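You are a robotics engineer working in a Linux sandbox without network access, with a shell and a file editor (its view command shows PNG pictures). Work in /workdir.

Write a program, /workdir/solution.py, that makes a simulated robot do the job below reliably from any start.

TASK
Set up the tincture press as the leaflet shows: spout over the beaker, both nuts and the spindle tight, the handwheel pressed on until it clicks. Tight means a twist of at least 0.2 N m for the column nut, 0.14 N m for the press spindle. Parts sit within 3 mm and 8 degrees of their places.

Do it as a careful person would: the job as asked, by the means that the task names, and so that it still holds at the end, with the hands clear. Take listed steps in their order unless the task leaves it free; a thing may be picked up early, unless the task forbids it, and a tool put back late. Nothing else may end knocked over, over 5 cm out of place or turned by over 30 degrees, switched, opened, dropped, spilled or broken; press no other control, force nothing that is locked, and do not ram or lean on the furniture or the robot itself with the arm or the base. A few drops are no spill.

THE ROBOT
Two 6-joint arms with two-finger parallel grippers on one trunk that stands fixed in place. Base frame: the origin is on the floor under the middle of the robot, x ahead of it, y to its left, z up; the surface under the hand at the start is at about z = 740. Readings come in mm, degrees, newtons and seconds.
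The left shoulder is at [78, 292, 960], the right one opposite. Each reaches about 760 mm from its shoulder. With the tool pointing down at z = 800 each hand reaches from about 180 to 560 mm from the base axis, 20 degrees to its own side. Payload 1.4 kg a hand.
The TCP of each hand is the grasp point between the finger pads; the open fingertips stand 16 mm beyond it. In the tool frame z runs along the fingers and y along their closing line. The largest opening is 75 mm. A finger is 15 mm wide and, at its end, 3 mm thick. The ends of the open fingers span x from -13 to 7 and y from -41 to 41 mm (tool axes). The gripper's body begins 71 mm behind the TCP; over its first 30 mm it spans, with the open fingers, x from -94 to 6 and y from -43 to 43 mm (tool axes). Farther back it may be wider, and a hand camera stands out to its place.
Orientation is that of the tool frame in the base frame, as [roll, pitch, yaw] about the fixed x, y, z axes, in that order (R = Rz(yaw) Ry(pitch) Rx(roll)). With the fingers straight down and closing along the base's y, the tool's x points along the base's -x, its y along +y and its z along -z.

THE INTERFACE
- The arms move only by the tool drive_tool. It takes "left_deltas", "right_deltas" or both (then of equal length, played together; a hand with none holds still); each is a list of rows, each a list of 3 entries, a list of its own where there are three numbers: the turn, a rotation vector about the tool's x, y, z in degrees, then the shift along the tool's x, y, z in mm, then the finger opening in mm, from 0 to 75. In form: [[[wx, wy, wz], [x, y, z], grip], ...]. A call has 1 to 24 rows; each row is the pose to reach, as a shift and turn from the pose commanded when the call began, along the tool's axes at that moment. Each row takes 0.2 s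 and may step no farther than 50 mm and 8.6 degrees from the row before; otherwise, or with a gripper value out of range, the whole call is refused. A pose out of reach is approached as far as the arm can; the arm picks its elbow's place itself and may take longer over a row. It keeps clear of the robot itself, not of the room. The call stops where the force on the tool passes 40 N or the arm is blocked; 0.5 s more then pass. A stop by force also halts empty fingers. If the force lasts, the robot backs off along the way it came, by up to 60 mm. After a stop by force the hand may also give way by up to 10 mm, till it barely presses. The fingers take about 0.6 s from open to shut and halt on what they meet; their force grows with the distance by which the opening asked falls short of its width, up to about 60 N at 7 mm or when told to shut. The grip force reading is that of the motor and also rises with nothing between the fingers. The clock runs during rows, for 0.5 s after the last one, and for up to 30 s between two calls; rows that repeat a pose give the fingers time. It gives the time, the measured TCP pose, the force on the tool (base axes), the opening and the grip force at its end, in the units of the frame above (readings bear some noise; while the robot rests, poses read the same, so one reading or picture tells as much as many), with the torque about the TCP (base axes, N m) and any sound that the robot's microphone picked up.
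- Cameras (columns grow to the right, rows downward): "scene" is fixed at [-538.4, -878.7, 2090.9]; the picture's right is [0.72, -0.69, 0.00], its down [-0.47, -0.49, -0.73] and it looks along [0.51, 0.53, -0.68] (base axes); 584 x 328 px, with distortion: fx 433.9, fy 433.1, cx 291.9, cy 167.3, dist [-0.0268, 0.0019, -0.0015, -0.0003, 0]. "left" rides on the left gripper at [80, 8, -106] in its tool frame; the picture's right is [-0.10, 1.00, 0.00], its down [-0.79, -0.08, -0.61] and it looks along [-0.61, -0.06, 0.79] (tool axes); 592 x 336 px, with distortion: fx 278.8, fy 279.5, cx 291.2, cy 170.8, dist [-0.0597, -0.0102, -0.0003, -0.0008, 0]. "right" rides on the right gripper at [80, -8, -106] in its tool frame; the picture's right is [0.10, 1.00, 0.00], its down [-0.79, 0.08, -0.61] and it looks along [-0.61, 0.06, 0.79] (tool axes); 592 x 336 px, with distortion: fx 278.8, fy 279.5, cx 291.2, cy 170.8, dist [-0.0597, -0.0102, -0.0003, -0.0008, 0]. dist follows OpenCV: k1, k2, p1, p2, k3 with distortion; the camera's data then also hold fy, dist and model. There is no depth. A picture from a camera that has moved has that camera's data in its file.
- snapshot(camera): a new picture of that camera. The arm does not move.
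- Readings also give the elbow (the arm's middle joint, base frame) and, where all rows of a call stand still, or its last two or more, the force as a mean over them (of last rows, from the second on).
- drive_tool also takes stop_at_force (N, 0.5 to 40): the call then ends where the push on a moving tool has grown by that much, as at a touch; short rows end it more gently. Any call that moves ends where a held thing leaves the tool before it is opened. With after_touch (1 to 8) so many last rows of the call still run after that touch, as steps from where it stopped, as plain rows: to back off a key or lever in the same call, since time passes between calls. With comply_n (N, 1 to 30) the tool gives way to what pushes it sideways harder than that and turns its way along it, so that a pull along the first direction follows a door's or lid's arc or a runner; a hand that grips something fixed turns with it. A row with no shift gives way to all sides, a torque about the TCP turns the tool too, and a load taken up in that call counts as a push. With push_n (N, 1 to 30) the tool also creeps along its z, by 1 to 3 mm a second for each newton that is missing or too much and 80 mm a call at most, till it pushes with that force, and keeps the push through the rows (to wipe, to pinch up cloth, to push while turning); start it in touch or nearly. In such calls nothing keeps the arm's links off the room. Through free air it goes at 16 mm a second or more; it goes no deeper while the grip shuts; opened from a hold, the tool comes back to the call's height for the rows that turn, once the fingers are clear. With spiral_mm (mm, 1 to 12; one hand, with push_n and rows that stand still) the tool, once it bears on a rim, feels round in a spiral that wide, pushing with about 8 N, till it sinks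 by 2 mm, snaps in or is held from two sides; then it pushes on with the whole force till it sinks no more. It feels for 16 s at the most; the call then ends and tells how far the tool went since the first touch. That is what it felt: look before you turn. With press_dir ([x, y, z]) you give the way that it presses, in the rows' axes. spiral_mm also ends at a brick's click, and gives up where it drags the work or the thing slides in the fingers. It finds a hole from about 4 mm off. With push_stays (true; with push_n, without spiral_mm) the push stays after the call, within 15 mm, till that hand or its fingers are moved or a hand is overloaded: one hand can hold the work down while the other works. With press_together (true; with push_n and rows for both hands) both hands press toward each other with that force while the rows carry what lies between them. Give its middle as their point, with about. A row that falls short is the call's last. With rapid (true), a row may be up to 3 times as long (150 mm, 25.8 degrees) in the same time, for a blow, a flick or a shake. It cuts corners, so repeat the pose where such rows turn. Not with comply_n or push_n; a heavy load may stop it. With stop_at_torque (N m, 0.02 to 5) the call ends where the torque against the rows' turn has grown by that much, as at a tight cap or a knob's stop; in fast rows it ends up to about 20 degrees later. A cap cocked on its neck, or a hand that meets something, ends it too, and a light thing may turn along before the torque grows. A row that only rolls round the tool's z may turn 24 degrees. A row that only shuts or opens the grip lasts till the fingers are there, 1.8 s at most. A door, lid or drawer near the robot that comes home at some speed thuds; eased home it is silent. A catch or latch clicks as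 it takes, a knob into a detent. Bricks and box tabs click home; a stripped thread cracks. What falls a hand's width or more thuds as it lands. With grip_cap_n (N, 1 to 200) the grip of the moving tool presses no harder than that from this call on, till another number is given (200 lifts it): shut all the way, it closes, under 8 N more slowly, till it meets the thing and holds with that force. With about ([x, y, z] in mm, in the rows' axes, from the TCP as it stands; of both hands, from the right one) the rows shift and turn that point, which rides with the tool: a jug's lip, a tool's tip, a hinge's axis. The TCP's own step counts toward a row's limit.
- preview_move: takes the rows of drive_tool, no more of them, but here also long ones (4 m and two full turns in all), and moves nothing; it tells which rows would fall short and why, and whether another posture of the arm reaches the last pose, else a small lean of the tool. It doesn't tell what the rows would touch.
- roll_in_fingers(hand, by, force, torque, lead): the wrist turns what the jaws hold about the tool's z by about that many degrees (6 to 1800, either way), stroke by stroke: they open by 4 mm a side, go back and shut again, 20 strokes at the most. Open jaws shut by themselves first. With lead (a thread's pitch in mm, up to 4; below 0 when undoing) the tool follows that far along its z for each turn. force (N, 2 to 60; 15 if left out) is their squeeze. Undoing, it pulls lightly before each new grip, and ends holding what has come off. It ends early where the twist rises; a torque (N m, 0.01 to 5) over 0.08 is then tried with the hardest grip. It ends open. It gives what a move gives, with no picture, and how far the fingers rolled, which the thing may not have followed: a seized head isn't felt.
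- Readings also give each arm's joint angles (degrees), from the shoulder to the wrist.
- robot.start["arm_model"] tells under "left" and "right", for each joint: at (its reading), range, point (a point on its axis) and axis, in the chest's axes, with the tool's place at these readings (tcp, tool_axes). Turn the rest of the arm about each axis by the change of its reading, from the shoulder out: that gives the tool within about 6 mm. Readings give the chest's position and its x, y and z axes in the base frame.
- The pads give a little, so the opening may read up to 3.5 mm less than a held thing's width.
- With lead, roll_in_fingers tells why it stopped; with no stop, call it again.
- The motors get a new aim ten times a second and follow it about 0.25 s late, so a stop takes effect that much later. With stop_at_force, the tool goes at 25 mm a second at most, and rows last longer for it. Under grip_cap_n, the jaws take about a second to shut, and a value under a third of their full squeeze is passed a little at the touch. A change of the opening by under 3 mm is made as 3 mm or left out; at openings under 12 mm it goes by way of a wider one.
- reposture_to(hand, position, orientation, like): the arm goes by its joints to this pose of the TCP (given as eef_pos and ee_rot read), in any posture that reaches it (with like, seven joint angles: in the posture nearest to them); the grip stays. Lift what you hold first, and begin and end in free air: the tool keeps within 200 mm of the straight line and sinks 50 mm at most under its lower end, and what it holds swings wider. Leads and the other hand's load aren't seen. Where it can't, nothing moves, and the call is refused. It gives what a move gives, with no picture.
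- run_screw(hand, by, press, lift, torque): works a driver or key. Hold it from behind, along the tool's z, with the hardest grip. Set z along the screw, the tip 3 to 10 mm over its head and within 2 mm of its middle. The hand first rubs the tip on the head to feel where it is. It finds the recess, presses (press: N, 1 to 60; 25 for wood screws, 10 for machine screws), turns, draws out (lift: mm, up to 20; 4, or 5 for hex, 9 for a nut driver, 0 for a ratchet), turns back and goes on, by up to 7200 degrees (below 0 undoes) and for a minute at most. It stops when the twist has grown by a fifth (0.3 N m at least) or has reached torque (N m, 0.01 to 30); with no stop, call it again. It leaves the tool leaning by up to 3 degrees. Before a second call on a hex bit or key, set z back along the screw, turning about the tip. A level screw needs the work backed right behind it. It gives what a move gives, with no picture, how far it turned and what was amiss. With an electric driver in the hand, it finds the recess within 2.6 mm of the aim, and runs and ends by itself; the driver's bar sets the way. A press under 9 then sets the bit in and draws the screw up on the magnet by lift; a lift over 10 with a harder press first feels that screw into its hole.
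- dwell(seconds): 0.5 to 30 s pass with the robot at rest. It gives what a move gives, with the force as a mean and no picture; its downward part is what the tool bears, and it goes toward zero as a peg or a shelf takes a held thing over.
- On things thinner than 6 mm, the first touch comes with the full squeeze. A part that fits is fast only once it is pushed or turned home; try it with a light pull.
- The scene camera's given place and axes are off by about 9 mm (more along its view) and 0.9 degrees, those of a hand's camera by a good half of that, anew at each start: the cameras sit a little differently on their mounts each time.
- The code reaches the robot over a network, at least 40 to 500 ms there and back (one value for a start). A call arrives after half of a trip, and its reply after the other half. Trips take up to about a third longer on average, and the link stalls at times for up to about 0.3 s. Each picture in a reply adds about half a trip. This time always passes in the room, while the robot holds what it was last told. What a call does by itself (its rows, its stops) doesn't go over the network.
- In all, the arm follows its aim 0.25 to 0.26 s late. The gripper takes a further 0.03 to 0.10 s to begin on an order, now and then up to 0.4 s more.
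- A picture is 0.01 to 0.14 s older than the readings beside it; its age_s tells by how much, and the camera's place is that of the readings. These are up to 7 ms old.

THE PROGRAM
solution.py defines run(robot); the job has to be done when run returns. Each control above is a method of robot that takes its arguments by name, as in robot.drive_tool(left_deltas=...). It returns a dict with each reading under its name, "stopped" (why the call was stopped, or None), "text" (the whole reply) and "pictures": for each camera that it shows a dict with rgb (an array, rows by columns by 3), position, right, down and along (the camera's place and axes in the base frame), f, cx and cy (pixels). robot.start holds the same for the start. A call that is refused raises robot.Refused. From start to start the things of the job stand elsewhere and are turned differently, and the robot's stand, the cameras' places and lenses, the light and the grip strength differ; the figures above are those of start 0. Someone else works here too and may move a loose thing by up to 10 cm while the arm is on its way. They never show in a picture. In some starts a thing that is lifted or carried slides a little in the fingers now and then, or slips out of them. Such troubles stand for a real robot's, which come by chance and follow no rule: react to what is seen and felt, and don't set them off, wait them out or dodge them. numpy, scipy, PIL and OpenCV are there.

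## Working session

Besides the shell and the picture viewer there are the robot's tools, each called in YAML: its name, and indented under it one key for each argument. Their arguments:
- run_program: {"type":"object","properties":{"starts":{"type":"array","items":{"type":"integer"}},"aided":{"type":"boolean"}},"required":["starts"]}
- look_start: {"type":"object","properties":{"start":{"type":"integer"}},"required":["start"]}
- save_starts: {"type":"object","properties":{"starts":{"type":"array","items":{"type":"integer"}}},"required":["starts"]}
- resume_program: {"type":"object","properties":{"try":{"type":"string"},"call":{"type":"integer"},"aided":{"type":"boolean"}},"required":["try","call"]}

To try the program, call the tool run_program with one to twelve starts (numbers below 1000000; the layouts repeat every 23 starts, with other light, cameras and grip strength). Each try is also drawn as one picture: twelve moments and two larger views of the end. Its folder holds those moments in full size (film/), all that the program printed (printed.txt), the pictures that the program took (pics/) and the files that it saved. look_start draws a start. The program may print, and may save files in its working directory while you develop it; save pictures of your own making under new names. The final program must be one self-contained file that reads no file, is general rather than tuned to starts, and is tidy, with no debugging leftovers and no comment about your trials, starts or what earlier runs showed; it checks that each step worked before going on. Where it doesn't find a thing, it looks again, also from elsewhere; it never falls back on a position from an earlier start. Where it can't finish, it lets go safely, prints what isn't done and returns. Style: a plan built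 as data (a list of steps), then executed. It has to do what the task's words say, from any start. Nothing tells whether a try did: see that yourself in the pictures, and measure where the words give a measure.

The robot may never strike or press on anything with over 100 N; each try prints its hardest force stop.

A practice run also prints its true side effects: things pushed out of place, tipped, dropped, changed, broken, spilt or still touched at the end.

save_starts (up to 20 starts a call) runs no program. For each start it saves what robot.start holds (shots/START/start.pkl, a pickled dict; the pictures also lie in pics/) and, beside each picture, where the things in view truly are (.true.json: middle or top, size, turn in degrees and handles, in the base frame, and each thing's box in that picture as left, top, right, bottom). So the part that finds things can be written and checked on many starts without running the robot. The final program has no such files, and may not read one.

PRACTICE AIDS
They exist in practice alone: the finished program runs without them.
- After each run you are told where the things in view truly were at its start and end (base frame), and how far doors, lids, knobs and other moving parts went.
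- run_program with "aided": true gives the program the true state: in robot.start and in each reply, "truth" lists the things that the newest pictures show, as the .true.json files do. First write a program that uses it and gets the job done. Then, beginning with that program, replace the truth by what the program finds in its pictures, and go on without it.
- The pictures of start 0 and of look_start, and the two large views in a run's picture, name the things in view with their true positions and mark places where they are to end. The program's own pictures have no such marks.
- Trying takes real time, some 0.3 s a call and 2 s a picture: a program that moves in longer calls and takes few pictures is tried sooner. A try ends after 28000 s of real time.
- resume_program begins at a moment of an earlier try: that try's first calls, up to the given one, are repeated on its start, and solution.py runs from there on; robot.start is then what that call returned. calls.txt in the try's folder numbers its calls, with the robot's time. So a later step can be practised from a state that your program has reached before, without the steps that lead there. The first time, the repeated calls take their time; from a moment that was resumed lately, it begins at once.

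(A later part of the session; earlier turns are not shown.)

```bash
cd /workdir && cat src/c_*.py src/d_*.py
```

```text
# ---------------------------------------------------------------- pictures

def picture_pose(picture):
    return pose(np.c_[picture["right"], picture["down"], picture["along"]], picture["position"])


def screw_motion(x):
    return pose(rot(x[3:]), x[:3])


@dataclass(eq=False)
class Stance:
    """An arm at rest: its joints as read, and by how much they truly differ just now."""
    arm: object
    joints: np.ndarray
    opening: float
    play: np.ndarray = field(default_factory=lambda: np.zeros(6))

    def nudge(self, step):
        self.play = self.play + step

    def true_joints(self):
        return self.joints + self.arm.offset + self.play

    def tool(self):
        return forward(self.arm.side, self.true_joints())

    def hulls(self):
        """Convex pieces of the arm's links and of its hand, in the base frame."""
        points, _, tool = chain(self.arm.side, self.true_joints())
        cube = grid(*[(-1.0, 1.0)] * 3)
        links = [np.vstack([a + cube * r, b + cube * r]) for a, b, r in zip(points[1:4], points[2:5], (56, 44, 36))]
        own = gripper_hulls(self.arm.side, self.opening) + [grid([-94, 6], [-48, 48], [-170, -71]),
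                                                            grid([0, 95], [-22, 22], [-130, -92])]
        return links, [apply(tool, hull) for hull in own]


@dataclass(eq=False)
class Mount:
    """A camera's pose on its gripper."""
    local: np.ndarray

    def nudge(self, step):
        self.local = self.local @ screw_motion(step)


@dataclass(eq=False)
class Thing:
    """A part. `local` is its pose on its parent: the table (None), another thing, or an arm."""
    kind: str
    local: np.ndarray
    parent: object = None
    support: float = 0.0

    def nudge(self, step):
        self.local = self.local @ pose(p=self.shape.middle) @ screw_motion(step) @ pose(p=-self.shape.middle)

    @property
    def shape(self):
        return SHAPES[self.kind]

    @property
    def pose(self):
        return self.local if self.parent is None else self.parent.pose @ self.local

    @property
    def position(self):
        return self.pose[:3, 3]

    @property
    def middle(self):
        return apply(self.pose, self.shape.middle)

    @property
    def skin(self):
        return apply(self.pose, self.shape.skin)


class View:
    """A picture from a hand's camera."""

    def __init__(self, picture, stance):
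        self.stance, self.arm, self.rgb = stance, stance.arm, picture["rgb"]
        self.image = cv2.GaussianBlur(self.rgb.astype(np.float32), (0, 0), 0.6)
        self.focal = np.array([picture["f"], picture.get("fy", picture["f"])])
        self.centre = np.array([picture["cx"], picture["cy"]])
        self.lens = picture.get("dist", [0.0] * 5)
        self.size = np.array(self.rgb.shape[1::-1])
        self.covered = np.zeros(self.rgb.shape[:2], np.uint8)
        self.edge_maps = {}

    def camera(self):
        return self.stance.tool() @ self.arm.mount.local

    def project(self, points):
        """Pixels of points given in the camera's frame."""
        z = np.maximum(points[..., 2], 1.0)
        x, y = points[..., 0] / z, points[..., 1] / z
        r = np.minimum(x * x + y * y, 2.4)
        k1, k2, p1, p2, k3 = self.lens
        gain = 1 + r * (k1 + r * (k2 + r * k3))
        return np.stack([x * gain + 2 * p1 * x * y + p2 * (r + 2 * x * x),
                         y * gain + p1 * (r + 2 * y * y) + 2 * p2 * x * y], -1) * self.focal + self.centre

    def pixels(self, points):
        return self.project(apply(inverse(self.camera()), points))

    def cover_robot(self, other):
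        """Marks what the gripper and the arms hide."""
        self.covered[:] = 0
        to_camera = inverse(self.camera())
        hulls = [apply(self.stance.tool(), hull) for hull in gripper_hulls(self.arm.side, self.stance.opening)]
        hulls += self.stance.hulls()[0][:1] + sum(other.hulls(), [])
        hulls += [grid([100, 162], [y, y + 50], [850, 895]) for y in range(-450, 450, 50)]
        for hull in hulls:
            points = apply(to_camera, hull)
            if points[:, 2].max() > 10:
                points[:, 2] = np.maximum(points[:, 2], 10)
                corners = np.clip(self.project(points), -5000, 5000).round().astype(np.int32)
                cv2.fillConvexPoly(self.covered, cv2.convexHull(corners), 1)
        self.covered = cv2.dilate(self.covered, np.ones((7, 7), np.uint8))

    def depths(self, things):
        """Per pixel, about how far away it shows a tall piece of one of the things."""
        depth = np.full(self.covered.shape, 9999, np.float32)
        for thing in things:
            for solid in thing.shape.solids:
                world = apply(thing.pose, np.vstack(solid.skin()))
                points = apply(inverse(self.camera()), world)
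                if world[:, 2].max() > TABLE + 45 and points[:, 2].min() > 10:
                    cv2.fillConvexPoly(depth, cv2.convexHull(self.project(points).astype(np.int32)), norm(points).mean())
        return cv2.erode(depth, np.ones((9, 9), np.uint8))

    def index(self, uv):
        ij = np.clip(uv + 0.5, 0, self.size - 1).astype(int)
        return ij[..., 1], ij[..., 0]

    def shows(self, uv):
        return (uv > 3).all(-1) & (uv < self.size - 4).all(-1) & (self.covered[self.index(uv)] == 0)

    def sample(self, uv, image=None):
        image = self.image if image is None else image
        found = cv2.remap(image, uv.reshape(len(uv), -1, 2).astype(np.float32), None, cv2.INTER_LINEAR,
                          borderMode=cv2.BORDER_REPLICATE)
        return found.reshape(uv.shape[:-1] + image.shape[2:])

    def linearise(self, to_camera, points, directions):
        """Pixels of edge points, the edges' normals, and how the pixels move with the points."""
        local = apply(to_camera, points)
        uv = self.project(local)
        moves = (self.project(local[:, None] + 0.05 * to_camera[:3, :3].T) - uv[:, None]) / 0.05
        along = unit(np.einsum("nik,ni->nk", moves, directions))
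        return uv, along[:, ::-1] * [1, -1], moves

    def find_edges(self, uv, normals, wire, reach):
        """How far along its normal each edge lies from where it is expected, and how clear it is."""
        steps = np.arange(-reach - 2, reach + 2.01, 0.5)
        along = normals[:, ::-1] * [1, -1]
        profile = self.sample(uv[:, None, None] + steps[:, None, None] * normals[:, None, None]
                              + np.array([-1.5, 0, 1.5])[:, None] * along[:, None, None]).mean(2)
        step_edge = norm(profile[:, 5:-3] - profile[:, 3:-5])
        line = 0.6 * norm(profile[:, 4:-4] - (profile[:, 8:] + profile[:, :-8]) / 2)
        strength, steps = np.where(wire[:, None], line, step_edge), steps[4:-4]
        peak = np.zeros(strength.shape, bool)
        peak[:, 1:-1] = (strength[:, 1:-1] >= strength[:, :-2]) & (strength[:, 1:-1] > strength[:, 2:])
        best = np.clip((np.sqrt(strength) * peak * np.exp(-(steps / reach) ** 2)).argmax(1), 1, len(steps) - 2)
        rows = np.arange(len(best))
        a, b, c = strength[rows, best - 1], strength[rows, best], strength[rows, best + 1]
        shift = steps[best] + 0.25 * (a - c) / np.minimum(a - 2 * b + c, -1e-6) * peak[rows, best]
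        return shift, np.clip((b / (3 + 0.05 * profile.mean((1, 2))) - 0.7) / 1.5, 0, 1) * peak[rows, best]

    def edge_score(self, uv, normals, blur):
        """How much the picture looks like an edge with that normal near those pixels, up to 1."""
        if blur not in self.edge_maps:
            smooth = cv2.GaussianBlur(self.image, (0, 0), 0.7)
            level = 8 * (2 + 0.04 * cv2.GaussianBlur(smooth.mean(2), (0, 0), 3))
            gx, gy = cv2.Sobel(smooth, -1, 1, 0), cv2.Sobel(smooth, -1, 0, 1)
            xx, xy, yy = ((a * b).sum(2) / level ** 2 for a, b in ((gx, gx), (gx, gy), (gy, gy)))
            power = [xx * c * c + 2 * xy * c * s + yy * s * s for c, s, _ in heading(np.arange(8) * 22.5).tolist()]
            maps = np.array([p / (1 + p) for p in power], np.float32)
            maps = (maps - 0.8 * np.roll(maps, 4, 0)) * (self.covered == 0)
            maps = np.array([cv2.GaussianBlur(m, (0, 0), blur) for m in maps])
            maps[:, [0, -1]] = maps[:, :, [0, -1]] = 0
            self.edge_maps[blur] = (maps * 120).astype(np.int8)
        sector = np.round(np.arctan2(normals[..., 1], normals[..., 0]) * 8 / math.pi).astype(int) % 8
        return self.edge_maps[blur][(sector, *self.index(uv))] / np.float32(120)

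    def outline(self, thing, others=()):
        """The edges of a thing that this view should show, in the thing's own frame."""
        camera, T = self.camera(), thing.pose
        eye = camera[:3, 3]
        points, directions, wire = thing.shape.outline(apply(inverse(T), eye))
        world = apply(T, points)
        local = apply(inverse(camera), world)
        seen = (local[:, 2] > 30) & self.shows(self.project(local))
        sight = thing.middle - eye
        for other in [thing] + [other for other in others if other is not thing]:
            to_other = other.middle - eye
            aside = norm(to_other - sight * np.clip(to_other @ sight / (sight @ sight), 0, 1))
            if seen.any() and aside < thing.shape.radius + other.shape.radius:
                to_local = inverse(other.pose)
                seen[seen] = ~other.shape.hides(apply(to_local, eye), apply(to_local, world[seen]))
        return points[seen], directions[seen], wire[seen]


def find_mount(views, nominal):
    """Where the camera truly sits on the gripper, from the outline of the fingers."""
    side = views[0].arm.side
    mirror = [1, SIGN[side], 1]

    def finger_points(view):
        lines = [(line.reshape(2, 3) + [0, np.sign(line[4]) * view.stance.opening / 2, 0]) * mirror
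                 for line in FINGER_EDGES]
        return (np.concatenate(c) for c in zip(*[segment(a, b, norm(b - a) / 14.5) for a, b in lines]))

    def mount(x):
        return pose(rot(x[3:]) @ nominal[:3, :3], nominal[:3, 3] + x[:3])

    shifts = grid(span(14, 1), span(10, 1), span(14, 1))
    score = np.zeros(len(shifts))
    for view in views[:3]:
        points, directions = (column[::2] for column in finger_points(view))
        normals = view.linearise(inverse(nominal), points, directions)[1]
        uv = view.project(apply(inverse(nominal), points - shifts[:, None]))
        grey = np.log(view.image.mean(2) + 15)
        contrast = view.sample(uv + 2 * normals, grey) - view.sample(uv - 2 * normals, grey)
        score += np.clip(contrast * SIGN[side] * np.repeat(FINGER_DARK_SIDE, 7), -0.6, 0.6).mean(1)
    x = np.r_[shifts[score.argmax()], 0, 0, 0]
    prior = np.array([5, 4, 5, 0.3, 0.3, 0.3]) ** -2.0
    for reach in (4, 3, 2, 2, 2):
        H, b = np.diag(prior), -prior * x
        for view in views:
            points, directions = finger_points(view)
            uv, normals, moves = view.linearise(inverse(mount(x)), points, directions)
            shift, clear = view.find_edges(uv, normals, np.zeros(len(uv), bool), reach)
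            slope = np.einsum("nik,nk->ni", moves, normals)
            J = -np.c_[slope, np.radians(np.cross(points - mount(x)[:3, 3], slope))]
            weight = clear * view.shows(uv) / (1 + (shift / (0.2 * reach)) ** 2) * 8 / len(views)
            H, b = H + J.T @ (J * weight[:, None]), b + J.T @ (weight * shift)
        x = x + np.linalg.solve(H, b)
    return mount(x)


# ---------------------------------------------------------------- what is known, and how well

PLAY = np.array([0.22, 0.2, 0.25, 0.3, 0.35, 0.25])


def doubt_on_table(kind, size):
    """The spread of a part's pose, in mm and degrees along its own axes, where it lies on the table."""
    return size * np.array([0.1, 1, 1, 1, 0.1, 0.1] if kind == "spindle" else [1, 1, 0.01, 0.01, 0.01, 0.8])


def offset_prior(side):
    """The joints' true angles differ from the readings in ways that turn the hand more than they shift it."""
    q = np.array([0.0, 16, 82, 82, 90, 0])
    J = twists(side, q, forward(side, q)[:3, 3]) / np.array([3, 3, 3, 2, 1.7, 3])[:, None]
    return inverse(J.T @ J)


def frame_twists(T, origin, about):
    """Per mm and degree along a frame's own axes: the shift of a point riding on it, and its turn."""
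    R = T[:3, :3]
    return np.block([[R, np.radians(np.cross(R.T, about - origin)).T], [0 * R, R]])


class Belief:
    """A Kalman filter over the arms' errors and the things' poses, with six unknowns for each."""

    def __init__(self):
        self.keys, self.P, self.things = [], np.zeros((0, 0)), []

    def block(self, key):
        first = 6 * self.keys.index(key)
        return slice(first, first + 6)

    def reset(self, key, spread):
        """Starts afresh on a key, with a covariance or six standard deviations."""
        self.forget(key)
        self.keys.append(key)
        self.P = block_diag(self.P, spread if np.ndim(spread) == 2 else np.diag(np.square(spread)))

    def forget(self, key):
        if key in self.keys:
            self.P = np.delete(np.delete(self.P, self.block(key), 0), self.block(key), 1)
            self.keys.remove(key)

    def loosen(self, key, spread, kept=1.0):
        block = self.block(key)
        self.P[block] *= kept
        self.P[:, block] *= kept
        self.P[block, block] += np.diag(np.square(spread))

    def follow(self, old, new):
        """The play in an arm's joints changes as it moves."""
        moved = norm(new.joints - old.joints)
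        kept = math.exp(-moved / 60) * (1 - 0.3 * min(moved, 1))
        new.play = old.play * kept
        self.keys[self.keys.index(old)] = new
        self.loosen(new, PLAY * math.sqrt(1 - kept ** 2), kept)

    def put(self, thing, parent, local, spread):
        thing.parent, thing.local = parent, local
        self.reset(thing, spread)
        if thing not in self.things:
            self.things.append(thing)

    @contextlib.contextmanager
    def recalling(self, views):
        """Lets pictures be used that were taken from earlier stances."""
        earlier = {view.stance for view in views} - set(self.keys)
        for stance in earlier:
            self.reset(stance, PLAY)
        yield
        for stance in earlier:
            self.forget(stance)

    def saved(self, *more):
        return self.P.copy(), self.keys[:], self.things[:], [(key, dict(vars(key))) for key in (*self.keys, *more)]

    def restore(self, saved):
        P, self.keys[:], self.things[:], states = saved
        self.P = P.copy()
        for key, state in states:
            vars(key).update(state)

    def nudge(self, step):
        for key, part in zip(self.keys, step.reshape(-1, 6)):
            key.nudge(part)

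    def influence(self, owner, about):
        """How each unknown shifts and turns a thing, a view or a stance at a point."""
        M = np.zeros((6, len(self.P)))
        if isinstance(owner, Thing):
            M[:, self.block(owner)] = frame_twists(owner.pose, owner.middle, about)
            M += self.influence(getattr(owner.parent, "stance", owner.parent), about)
        elif isinstance(owner, View):
            M[:, self.block(owner.arm.mount)] = frame_twists(owner.camera(), owner.camera()[:3, 3], about)
            M += self.influence(owner.stance, about)
        elif owner is not None:
            M[:, self.block(owner)] = M[:, self.block(owner.arm)] = twists(owner.arm.side, owner.true_joints(), about)
        return M

    def relation(self, view, thing):
        return self.influence(thing, thing.middle) - self.influence(view, thing.middle)

    def seek(self, view, thing, budget):
        """The likeliest change of the unknowns that brings the thing's outline near edges, and its score."""
        points, directions, _ = view.outline(thing, self.things)
        if len(points) < 14:
            return 0.0, np.zeros(len(self.P))
        T, every, M = thing.pose, 1 + len(points) // 130, self.relation(view, thing)
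        world = apply(T, points[::every])
        uv, normals, moves = view.linearise(inverse(view.camera()), world, directions[::every] @ T[:3, :3].T)
        moves = np.concatenate([moves, np.radians(np.cross((world - thing.middle)[..., None], moves, axis=1))], 1)
        root = np.linalg.cholesky(M @ self.P @ M.T + np.diag([0.3, 0.3, 0.3, 0.01, 0.01, 0.01]))
        _, sizes, axes = np.linalg.svd(np.einsum("nik,nk->ni", moves, normals) @ root, full_matrices=False)
        reach, step = 3.5 * sizes / math.sqrt(len(uv)), 1.0
        while np.prod(1 + 2 * np.floor(reach / step)) > budget:
            step *= 1.1
        trials = grid(*[span(3.5, 3.5 * step / r) for r in reach + 1e-9])
        trials = trials[norm(trials) < 4.5]
        motions = (trials @ axes @ root.T).astype(np.float32)
        shifts = np.tensordot(motions, moves.astype(np.float32), (1, 1))
        score = view.edge_score(uv.astype(np.float32) + shifts, normals, 1.0 if step < 1.7 else 2.0).mean(1)
        score *= 1 - 0.012 * np.square(trials).sum(1)
        return score.max(), self.P @ M.T @ np.linalg.solve(root @ root.T, motions[score.argmax()])

    def match(self, view, thing, needed=0.4, guesses=None):
        """Lays the thing's outline on a picture's edges. Keeps the result where enough of it is met; tells how much."""
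        before, tried = thing.local, []
        for thing.local in [before] if guesses is None else guesses:
            tried.append((*self.seek(view, thing, 12000 if guesses is None else 3000), thing.local))
        score, x, thing.local = max(tried, key=lambda entry: entry[0])
        if score <= 0:
            thing.local = before
            return 0.0
        self.nudge(x)
        for k, reach in enumerate((3, 3, 2, 2)):
            if k in (0, 2):
                outline = view.outline(thing, self.things)
            if len(outline[0]) < 8:
                support = 0.0
                break
            H, b, met = self.evidence(view, thing, *outline, reach)
            M = self.relation(view, thing)
            gain = self.P @ M.T @ inverse(np.eye(6) + H @ M @ self.P @ M.T)
            step = gain @ (b + H @ M @ x) - x
            self.nudge(step)
            x += step
            support = met / max(len(outline[0]), 24)
        if support < needed:
            self.nudge(-x)
            thing.local = before
        else:
            P = self.P - gain @ H @ M @ self.P
            self.P = (P + P.T) / 2
        return support

    def let_slip(self, thing, amount=1.0):
        """A held thing may have slid and swung between the pads."""
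        B = inverse(frame_twists(thing.local, apply(thing.local, thing.shape.middle), np.zeros(3)))
        block = self.block(thing)
        self.P[block, block] += amount ** 2 * B @ np.diag(np.square([0.6, 0.1, 0.6, 0.3, 1.5, 0.3])) @ B.T

    @staticmethod
    def evidence(view, thing, points, directions, wire, reach):
        """What a picture's edges say about a shift and turn of the thing, allowing for flaws of its model."""
        T, about, camera = thing.pose, thing.middle, view.camera()
        world = apply(T, points)
        uv, normals, moves = view.linearise(inverse(camera), world, directions @ T[:3, :3].T)
        shift, clear = view.find_edges(uv, normals, wire, reach)
        slope = np.einsum("nik,nk->ni", moves, normals)
        J = np.c_[slope, np.radians(np.cross(world - about, slope))]
        weight = clear / (1 + (shift / (0.3 * reach)) ** 2) * 3 / math.sqrt(1 + len(points) / 60)
        H, b = J.T @ (J * weight[:, None]), J.T @ (weight * shift)
        sight = about - camera[:3, 3]
        blur = 0.1 + 0.0004 * norm(sight)
        flaws = block_diag(blur ** 2 * (np.eye(3) + np.outer(sight, sight) / thing.shape.radius ** 2 / 2),
                           (40 * blur / thing.shape.radius) ** 2 * np.eye(3))
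        damping = inverse(np.eye(6) + H @ flaws)
        return damping @ H, damping @ b, np.count_nonzero((clear > 0.2) & (np.abs(shift) < 1.2))
```

```bash
cd /workdir && cat src/e_*.py src/f_*.py
```

```text
# ---------------------------------------------------------------- the arms

STICTION = np.array([0.5, 1.2, 1.05, 1.15, 0.78, 0.72])
DRAG = np.array([0.25, 0.7, 0.65, 0.7, 0.5, 0.5])
SAG = np.array([0, 0.15, 0.15, 0, 0, 0])
STIFFNESS = np.radians([80.0, 80, 80, 10, 10, 10])
ROWS = 24


class Setback(Exception):
    """A step did not turn out as meant."""


class Link:
    """The robot, with a clock that tells how long each call took and a count of the clicks heard."""

    def __init__(self, robot):
        self.robot, self.start = robot, robot.start
        self.lead, self.took = robot.start["time_s"] - time.process_time(), 0.0
        self.clicks = 0

    def call(self, name, **arguments):
        began = time.process_time() + self.lead
        try:
            reply = getattr(self.robot, name)(**arguments)
        except self.robot.Refused as refusal:
            raise Setback(f"{name} was refused: {refusal}") from None
        if "time_s" in reply:
            self.lead, self.took = reply["time_s"] - time.process_time(), reply["time_s"] - began
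        self.clicks += any("heard" in line and ("snap" in line or "click" in line) for line in reply["text"].split("\n"))
        return reply


def read_joints(reply, side):
    R = Rotation.from_euler("xyz", reply[side + "_ee_rot"], degrees=True).as_matrix()
    return solve(side, pose(R, reply[side + "_eef_pos"]))


def row_length(A, B, shift, turn):
    angle = np.degrees(np.arccos(np.clip(((A[..., :3, :3] * B[..., :3, :3]).sum((-1, -2)) - 1) / 2, -1, 1)))
    return np.maximum(norm(A[..., :3, 3] - B[..., :3, 3]) / shift, angle / turn)


class Arm:
    """One arm. Poses given to it are true ones; it allows for its joints' offsets and friction."""

    def __init__(self, robot, side, belief):
        self.robot, self.side, self.belief = robot, side, belief
        self.offset, self.droop = np.zeros(6), np.zeros(6)
        self.stance = Stance(self, read_joints(robot.start, side), robot.start[side + "_opening"])
        self.aim, self.grip = self.stance.joints, 75.0
        self.nominal = inverse(self.stance.tool()) @ picture_pose(robot.start["pictures"][side])
        self.mount = Mount(self.nominal)
        self.other = self.held = self.table_tone = None
        belief.reset(self, offset_prior(side))
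        belief.reset(self.stance, PLAY)
        belief.reset(self.mount, (0.5, 0.5, 0.7, 0.3, 0.3, 0.3))

    def nudge(self, step):
        self.offset = self.offset + step

    @property
    def pose(self):
        return self.stance.tool()

    @property
    def joints(self):
        return self.stance.joints

    @property
    def opening(self):
        return self.stance.opening

    @property
    def sag(self):
        """How far the joints rest beyond their aims, under the arm's weight and its load's."""
        if self.held is None:
            return SAG + self.droop
        middle = apply(self.held.local, self.held.shape.middle)
        return SAG + self.droop + self.strain(self.joints, middle, -UP * HANDLING[self.held.kind].weight)

    @property
    def friction(self):
        """The shoulder's friction grows with the reach."""
        reach = norm(self.pose[:2, 3] - shoulder(self.side)[:2])
        return np.array([1, 0.55 + reach / 900, 1, 1, 1, 1])

    def take_in(self, reply):
        old, self.stance = self.stance, Stance(self, read_joints(reply, self.side), reply[self.side + "_opening"])
        self.belief.follow(old, self.stance)

    def joints_for(self, T):
        q = solve(self.side, T)
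        if np.min(slack(q)) < -5:
            raise Setback("a pose is out of reach")
        return q - self.offset - self.stance.play

    def regain(self, q):
        """Gives the arm a known aim."""
        T = forward(self.side, q)
        self.take_in(self.robot.call(
            "reposture_to", hand=self.side, position=T[:3, 3].tolist(),
            orientation=Rotation.from_matrix(T[:3, :3]).as_euler("xyz", degrees=True).tolist()))
        self.aim = q

    def pace(self, waypoints, shift=45.0, turn=8.0):
        """Joint angles row by row along waypoints, easing in and out."""
        fine = np.vstack([waypoints[0]] + [np.linspace(a, b, 2 + int(np.abs(b - a).max() / 3))[1:]
                                           for a, b in zip(waypoints, waypoints[1:])])
        poses = forward(self.side, fine)
        covered = np.r_[0, np.cumsum(row_length(poses[:-1], poses[1:], shift, turn) + 1e-6)]
        steps = np.ones(math.ceil(covered[-1]) + (covered[-1] > 2))
        if covered[-1] > 2:
            steps[[0, -1]] = 0.5
        marks = np.cumsum(steps) / steps.sum() * covered[-1]
        return list(np.array([np.interp(marks, covered, column) for column in fine.T]).T)

    def line(self, poses, shift=20.0, turn=8.0):
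        """Rows that take the tool along straight lines through the poses."""
        path = [self.pose]
        for B in poses:
            A, n = path[-1], 1 + int(row_length(path[-1], B, 15, 4))
            path += [between(A, B, (k + 1) / n) for k in range(n)]
        return self.pace(self.joints_for(np.array(path)), shift, turn)

    def led(self, rows):
        """Rows whose aims lead each moving joint by its friction."""
        rates = np.diff([self.joints] + rows, axis=0)
        return list(rows - self.sag + DRAG * self.friction * np.clip(rates / 0.15, -1, 1))

    def shaken(self, q, size=1.6, rows=12):
        """Rows that shake the joints less and less, so that friction holds none of them off its aim."""
        swings = np.linspace(size, 0.7, rows) * np.cos(np.arange(rows) * math.pi / 2)
        return list(q - self.sag + np.outer(np.r_[swings, 0], STICTION * self.friction * [1, 1, -1, 1, 1, 1]))

    def strain(self, q, tip, force):
        """How far the aim must lie beyond the soft joints for a point of the tool to give a force (N)."""
        J = twists(self.side, q + self.offset, apply(forward(self.side, q + self.offset), tip))
        return np.degrees(J[:3]).T @ force / 1000 / STIFFNESS

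    def run(self, rows, grips=None, **options):
        """Plays rows of joint angles, with an opening for each or one for all."""
        drive({self: (rows, grips)}, **options)

    def glide(self, *poses, speed=20.0, grip=None):
        rows = self.led(self.line(poses, speed))
        self.run(rows + rows[-1:], grip)

    def settle(self, *poses, speed=20.0, size=1.6, grip=None):
        """Goes to a pose in free air as exactly as the arm can, and learns how it droops there."""
        rows = self.line(poses, speed)
        self.run(self.led(rows) + self.shaken(rows[-1], size), grip)
        miss = self.joints - rows[-1]
        if np.abs(miss).max() < 0.8:
            self.droop = np.clip(self.droop + 0.5 * miss, -0.5, 0.5)

    def bear(self, poses, tip, force, speed=4.0, shake=0.0):
        """Goes through poses while a point of the tool gives a force; at the end it may shake."""
        rows = [q + self.strain(q, tip, force) for q in self.line(poses, speed)]
        led = self.led(rows)
        self.run(led + (self.shaken(rows[-1], shake) if shake else led[-1:]))

    def relax(self):
        """Takes the strain off the joints where they stand."""
        self.run(list(np.linspace(self.aim, self.joints - self.sag, 3)[1:]))

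    def jaws(self, opening, rows=4, **options):
        self.run([self.aim] * rows, opening, **options)

    def look(self):
        picture = self.robot.call("snapshot", camera=self.side)["pictures"][self.side]
        self.stance.joints = solve(self.side, picture_pose(picture) @ inverse(self.nominal))
        view = View(picture, self.stance)
        view.cover_robot(self.other.stance)
        return view


def drive(moves, **options):
    """Plays rows for one arm or both."""
    plans = {}
    for arm, (rows, grips) in moves.items():
        grips = np.broadcast_to(arm.grip if grips is None else grips, len(rows))
        plan, last = [], arm.aim
        for q, grip in zip(rows, grips):
            q = np.clip(q, LOW + 0.3, HIGH - 0.3)
            n = max(1, math.ceil(row_length(forward(arm.side, last), forward(arm.side, q), 49, 8.5)))
            n += n > 1
            plan += [(last + (q - last) * (k + 1) / n, float(np.clip(grip, 0, 75))) for k in range(n)]
            last = q
        plans[arm] = plan
    count = max(map(len, plans.values()))
    for first in range(0, count, ROWS):
        deltas = {}
        for arm, plan in plans.items():
            part = (plan + plan[-1:] * (count - len(plan)))[first:first + ROWS]
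            back = inverse(forward(arm.side, arm.aim))
            steps = [(back @ forward(arm.side, q), grip) for q, grip in part]
            deltas[arm.side + "_deltas"] = [[rotvec(D[:3, :3]).tolist(), D[:3, 3].tolist(), grip] for D, grip in steps]
            arm.aim, arm.grip = part[-1]
        reply = arm.robot.call("drive_tool", **deltas, **options)
        for arm in plans:
            arm.take_in(reply)
        if reply["stopped"]:
            for arm in plans:
                arm.aim = arm.joints
            raise Setback(reply["stopped"])
        if arm.robot.took < 0.2 * len(part) + 0.3:
            for arm in plans:
                arm.regain(arm.joints)
            raise Setback("the arm held back from the robot's body")


# ---------------------------------------------------------------- grips

ANY_TURN = np.arange(0, 360, 7.5)
PAD = np.array([[7.0, 0, -10], [7, 0, 16], [-8, 0, 16], [-29, 0, -10]])
PITCHES = np.arange(-20.0, 61, 5)


def pinch(tip_height, rise, pitches=PITCHES, at=(0.0, 0.0), yaw=0.0):
    """Hand poses with the tips at a height and the pads' middle, `rise` higher, on a vertical line."""
    hands = hand_pose(np.zeros(3), 0, pitches)
    rim = apply(hands, np.vstack([np.linspace(a, b, 60) for a, b in zip(PAD, np.roll(PAD, 1, 0))]))
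    lowest = rim[..., 2].min(1)
    across = np.ma.masked_where(np.abs(rim[..., 2] - lowest[:, None] - rise) > 0.5, rim[..., 0])
    places = np.c_[-(across.min(1) + across.max(1)).data / 2, 0 * lowest, tip_height - lowest]
    return pose(rot_z(yaw), [*at, 0]) @ shifted(hands, places)


def pokes(point, yaws, pitches, rolls):
    """Hand poses that rest the tips of the shut fingers on a point."""
    yaw, pitch, roll = grid(yaws, pitches, rolls).T
    hands = hand_pose(np.zeros(3), yaw, pitch) @ pose(rot_z(roll))
    tips = apply(hands, grid([-8.0, 7], [-3, 3], [16]))
    low = tips[..., 2] < tips[..., 2].min(1, keepdims=True) + 0.5
    return shifted(hands, point - (tips * low[..., None]).sum(1) / low.sum(1, keepdims=True))


def backed_off(T, by):
    """Hand poses drawn back and up, so that what was between the fingers stays in view."""
    return shifted(T, by * unit(0.5 * UP - T[..., :3, 2]))


@dataclass
class Handling:
    """How a kind of part is held: hand poses in its frame, and the turns that leave it looking the same."""
    grips: np.ndarray
    width: float
    force: float = 30.0
    weight: float = 0.4
    turns: tuple = tuple(ANY_TURN)
    gap: float = 20.0
    release: float = 10.0

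    @property
    def wide(self):
        return min(75, self.width + self.gap)

    @property
    def loose(self):
        return min(75, self.width + self.release)

    @property
    def spins(self):
        return pose(rot_z(np.array(self.turns, float)))


HANDLING = {
    "beaker": Handling(pinch(18, 8), 40, force=15),
    "pan": Handling(np.vstack([pinch(7, 7, PITCHES[::2], 37.3 * heading(a)[:2], a + way)
                               for a in range(-45, 226, 15) for way in (90, -90)]), 1.5, turns=(0,), gap=22, release=13),
    "plate": Handling(pinch(2.5, 4), 53, gap=18, release=5),
    "basket": Handling(pinch(45, 8), 58, force=20, gap=17),
    "herb": Handling(pinch(34, 5), 48, force=6, weight=0.2),
    "piston": Handling(pinch(15, 6), 21.6),
    "block": Handling(pinch(6, 8), 44),
    "bar": Handling(pinch(3, 7), 30, force=60, weight=2.5, turns=(0, 180)),
    "nut": Handling(pinch(3, 6), 28, force=60, weight=0.5, release=12),
    "spindle": Handling(np.vstack([hand_pose(67.5 * UP, yaw, way * np.arange(30.0, 141, 7.5)) @ pose(p=[2, 0, -8])
                                   for yaw, way in ((0, 1), (180, -1))]), 26, force=60, weight=1.1, release=12),
    "wheel": Handling(pinch(5, 7), 57, force=60, gap=18),
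}


def likenesses(kind, T):
    """The poses in which a part looks as it does in T."""
    return T @ HANDLING[kind].spins if kind in HANDLING and tilt_of(T) < 45 else T[None]


# ---------------------------------------------------------------- the table from above

CELL = 4.0
CELLS = grid(np.arange(130, 860, CELL), span(860, CELL)).reshape(-1, len(span(860, CELL)), 2)


def reach_of(side, points):
    return norm(points[..., :2] - shoulder(side)[:2])


def apart_from(points):
    """A map of the cells' distances from the convex hull of some points; inside it they are negative."""
    mask = np.zeros(CELLS.shape[:2], np.uint8)
    corners = (points[:, :2] - CELLS[0, 0])[:, ::-1] / CELL
    cv2.fillConvexPoly(mask, cv2.convexHull((16 * corners).astype(np.int32)), 1, shift=4)
    return CELL * (cv2.distanceTransform(1 - mask, cv2.DIST_L2, 5) - cv2.distanceTransform(mask, cv2.DIST_L2, 5))


def on_map(values, points):
    cells = np.clip((points[..., :2] - CELLS[0, 0]) / CELL + 0.5, 0, np.array(values.shape) - 1).astype(int)
    return values[cells[..., 0], cells[..., 1]]


def foot_of(thing):
    """Points of the thing's own frame that outline it from above."""
    return thing.shape.skin[thing.shape.skin[:, 2] < (100 if thing.kind == "spindle" else 16)]


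def drawn(shape, T, point, by):
    """The pose of a part that trails behind one of its points when that is drawn over the table."""
    at = apply(T, point)
    lever = (at - apply(T, shape.middle)) * [1, 1, 0]
    turn = np.cross(lever, by)[..., 2] / ((0.75 * shape.radius) ** 2 + norm(lever) ** 2)
    return shifted(turned(T, np.degrees(turn), at), by)


# ---------------------------------------------------------------- free postures and paths

def awkwardness(side, *stages):
    """How near each candidate comes to the limits of the arm. A stage holds one hand pose for each."""
    postures = [solve(side, hands) for hands in stages]
    least = np.min([slack(q) for q in postures], 0)
    return np.where(least > 4, 3 * np.exp(-np.maximum(least, 0) / 6) + ((postures[0][..., 4] - 90) / 70) ** 2, np.inf)


class Room:
    """Judges postures and paths by their distance from the things, the table and the robot itself."""

    def __init__(self, things):
        self.things, self.beyond, self.off_table = things, np.zeros((200, 200)), None

    def mark_free(self):
        """The table surely reaches as far as the parts; unknown furniture may stand anywhere but before them."""
        self.off_table = apart_from(np.vstack([thing.skin for thing in self.things]))
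        unknown = np.ones((200, 200), np.uint8)
        for thing in self.things:
            for side in SIGN if abs(thing.position[1]) < 150 else ["left" if thing.position[1] > 0 else "right"]:
                corners = np.vstack([thing.skin[:, :2], shoulder(side)[:2], [0, 0]])
                cv2.fillConvexPoly(unknown, cv2.convexHull((corners[:, ::-1] / 10 + [100, 50]).astype(np.int32)), 0)
        self.beyond = 10 * cv2.distanceTransform(unknown, cv2.DIST_L2, 3)

    def outside(self, points):
        cells = np.clip(points[..., :2] / 10 + [50, 100], 0, 199).astype(int)
        return self.beyond[cells[..., 0], cells[..., 1]]

    def standing(self, but):
        return [thing for thing in self.things if thing.parent is None and thing is not but]

    @staticmethod
    def gaps(points, radii, shape, T):
        """Per posture, the least distance of the balls from a shape."""
        near = norm(points - apply(T, shape.middle)) - radii < shape.radius + 40
        found = np.full(near.shape, 40.0)
        found[near] = shape.distance(apply(inverse(T), points[near])) - np.broadcast_to(radii, near.shape)[near]
        return found.min(-1)

    def clearances(self, side, q, opening, skip=(), load=None):
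        """Per posture: the distances from the table, from unknown furniture, the platform and each thing."""
        points, radii = arm_balls(side, q, opening)
        if load is not None:
            points = np.concatenate([points, apply(forward(side, q), load)], -2)
            radii = np.r_[radii, np.zeros(len(load))]
        points, height = points.astype(np.float32), points[..., 2] - radii - TABLE
        room = np.maximum(70 + 0.45 * height - self.outside(points) - radii, height - 280)
        platform = self.gaps(points[:, 6:], (radii + np.where(radii > 34, 22, 6))[6:], PLATFORM, pose())
        return np.stack([height.min(-1), room.min(-1), platform]
                        + [self.gaps(points, radii, thing.shape, thing.pose)
                           for thing in self.things if thing not in skip and not isinstance(thing.parent, Arm)], -1)

    def costs(self, side, stages, opening, skip=()):
        """Adds to the candidates' awkwardness how near they come to the things."""
        costs = awkwardness(side, *stages)
        flat, open_ones = costs.reshape(-1), np.flatnonzero(np.isfinite(costs))
        for part in np.array_split(open_ones, 1 + len(open_ones) // 300) if len(open_ones) else ():
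            gaps = np.min([self.clearances(side, solve(side, hands.reshape(-1, 4, 4)[part]), opening, skip)
                           for hands in stages], 0)
            flat[part] += 2 * np.exp(-np.maximum(gaps[:, 2:], 0) / 6).sum(1) + np.maximum(-gaps[:, 1], 0) / 15
            flat[part[(gaps[:, 0] < 0.5) | (gaps[:, 2:].min(1) < 0.5)]] = np.inf
        return flat.reshape(costs.shape)

    def table_costs(self, side, thing, places, grips):
        """For each place and grip: taking the thing up or setting it down."""
        hands = places[..., None, :, :] @ grips
        return self.costs(side, (hands, raised(hands, 20), backed_off(hands, 35), backed_off(hands, 70)),
                          HANDLING[thing.kind].wide, [thing])

    def seat_costs(self, side, thing, seats, grips, rise):
        """For each seat and grip: lowering the thing from `rise` above it and drawing the hand back."""
        hands = seats[:, None] @ grips
        return self.costs(side, (hands, raised(hands, rise), backed_off(hands, 15), backed_off(hands, 30)),
                          HANDLING[thing.kind].loose, [thing])

    def sweeps(self, side, thing, T, grips, sink, rise, longest):
        """For each grip: the cost of the best stroke round the upright thing at T, its first yaw and its last."""
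        handling = HANDLING[thing.kind]
        hands = (T @ handling.spins)[:, None] @ grips
        turning = self.costs(side, [hands, raised(hands, -sink)], handling.loose, [thing])
        coming = self.costs(side, [raised(hands, rise), backed_off(hands, 15), backed_off(hands, 32)],
                            handling.loose, [thing])
        free = turning < np.minimum(turning.min(0) + 2, 9)
        steps = np.cumprod([np.roll(free, k, 0) for k in range(1 + int(longest / 7.5))], 0).sum(0) - 1
        costs = np.where(steps > 3, (turning + coming) / 2 + 25 / np.maximum(steps, 1), np.inf)
        first, each = costs.argmin(0), np.arange(len(grips))
        return costs[first, each], ANY_TURN[first], ANY_TURN[first] - 7.5 * steps[first, each]

    def free_spots(self, thing, sides, keep_off=None):
        """Places on the table with room around them, those that these arms reach best first."""
        taken = [apart_from(other.skin) for other in self.standing(thing)]
        gap = np.min(taken + ([] if keep_off is None else [keep_off]), 0)
        gap = gap - (0.5 * thing.shape.height if thing.kind == "spindle" else norm(foot_of(thing)[:, :2]).max())
        far = sum(np.abs(reach_of(side, CELLS) - 330).clip(70, None) for side in sides) / len(sides)
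        half = norm(thing.shape.high - thing.shape.low) / 4
        costs = np.where((gap > 8) & (self.off_table < -half), far - 3 * np.minimum(gap, 50), np.inf)
        spots = []
        while len(spots) < 4 and np.isfinite(costs.min()):
            spots.append(CELLS[best_of(costs)])
            costs[norm(CELLS - spots[-1]) < 60] = np.inf
        return np.reshape(spots, (-1, 2))

    def margins(self, arm, q, opening):
        load = None if arm.held is None else apply(arm.held.local, arm.held.shape.skin)
        gaps = self.clearances(arm.side, q, opening, load=load)
        gaps[:, 1] += 40
        own, radii = arm_balls(arm.side, q, opening)
        other, other_radii = arm_balls(arm.other.side, arm.other.stance.true_joints(), arm.other.opening)
        big, other_big = radii > 5, other_radii > 5
        apart = norm(own[:, big, None] - other[other_big]) - radii[big, None] - other_radii[other_big]
        return np.minimum(gaps.min(1), apart.min((1, 2)) - 50)

    def vantage(self, arm, points, elevations, distances, crosswise=False):
        """A posture from which the arm's camera sees the points; if asked, from another side than the other one's."""
        target, other = points.mean(0), arm.other
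        azimuth, elevation, distance, aside, below = grid(np.arange(0, 360, 15.0), elevations, distances,
                                                          [-24, 0, 24], [12, 20]).T
        eyes = target + distance[:, None] * (rot_z(azimuth) @ rot_y(-elevation))[..., 0]
        hands = hand_pose(np.zeros(3), azimuth + 180 + aside, 52 - elevation + below)
        q = solve(arm.side, shifted(hands, eyes - apply(hands, arm.mount.local[:3, 3])))
        across = np.abs(heading(azimuth - bearing(apply(other.pose, other.mount.local[:3, 3]) - target))[:, 1])
        costs = (distance / 250 / (0.3 + (across if crosswise else 1)) + np.abs(elevation - elevations[1]) / 80
                 + np.exp(-slack(q) / 6) + norm(q - arm.joints) / 600)
        order = [k for k in np.argsort(costs) if slack(q[k]) > 5][:400]
        balls, radii = arm_balls(other.side, other.stance.true_joints(), other.opening)
        best = (np.inf, None)
        for k in order:
            if costs[k] < best[0] and self.margins(arm, q[k][None], 0)[0] > 25:
                rays = unit(eyes[k] - points)[:, None]
                to_balls = balls - points[:, None]
                along = np.clip((to_balls * rays).sum(-1), 0, distance[k])
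                hidden = (norm(to_balls - along[..., None] * rays) < 0.8 * radii + 3).any(1)
                for thing in self.things:
                    to_local = inverse(thing.pose)
                    hidden |= thing.shape.hides(apply(to_local, eyes[k]), apply(to_local, points + 16 * rays[:, 0]))
                best = min(best, (costs[k] + 3 * hidden.mean(), k))
        return None if best[1] is None else q[best[1]]

    def route(self, arm, goal, opening):
        """The shortest of some paths through the joints' space that keeps clear of everything."""
        start = arm.stance.true_joints()
        ends = forward(arm.side, np.array([start, goal]))[:, :3, 3]
        at_ends = np.minimum(self.margins(arm, np.array([start, goal]), opening), 30)
        lifts = np.array([[0, a, b, -a - b, 0, 0] for a, b in (
            (0, 0), (-8, 4), (-12, 0), (-18, 10), (-22, 0), (0, -14), (-12, -14), (-32, 22), (-35, 5), (-55, 30),
            (-55, 10), (-25, -20), (-75, 40))])
        nodes = [np.clip(q + lifts, LOW + 3, HIGH - 3) for q in (start, goal)]
        nodes[0][0], nodes[1][0] = start, goal

        @functools.lru_cache(maxsize=None)
        def shortfall(a, b):
            qa, qb = nodes[a[0]][a[1]], nodes[b[0]][b[1]]
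            q = np.linspace(qa, qb, 2 + int(np.abs(qb - qa).max() / 2.5))
            wanted = np.minimum((at_ends + 0.2 * norm(forward(arm.side, q)[:, None, :3, 3] - ends)).min(1), 33) - 4
            return (wanted - self.margins(arm, q, opening)).max()

        def waypoints(path):
            return [nodes[end][k] for end, k in path]

        def flaw(path):
            worst = 0.0
            for leg in (0, 2, 1):
                worst = max(worst, shortfall(path[leg], path[leg + 1]) if worst < 12 else 0)
            return worst

        paths = [((0, 0), (0, a), (1, b), (1, 0)) for a in range(len(lifts)) for b in range(len(lifts))]
        paths.sort(key=lambda path: norm(np.diff(waypoints(path), axis=0)).sum())
        best = next((path for path in paths if flaw(path) <= 0), None) or min(paths, key=flaw)
        if flaw(best) >= 12:
            raise Setback("no free path")
        return np.array(waypoints(best))
```

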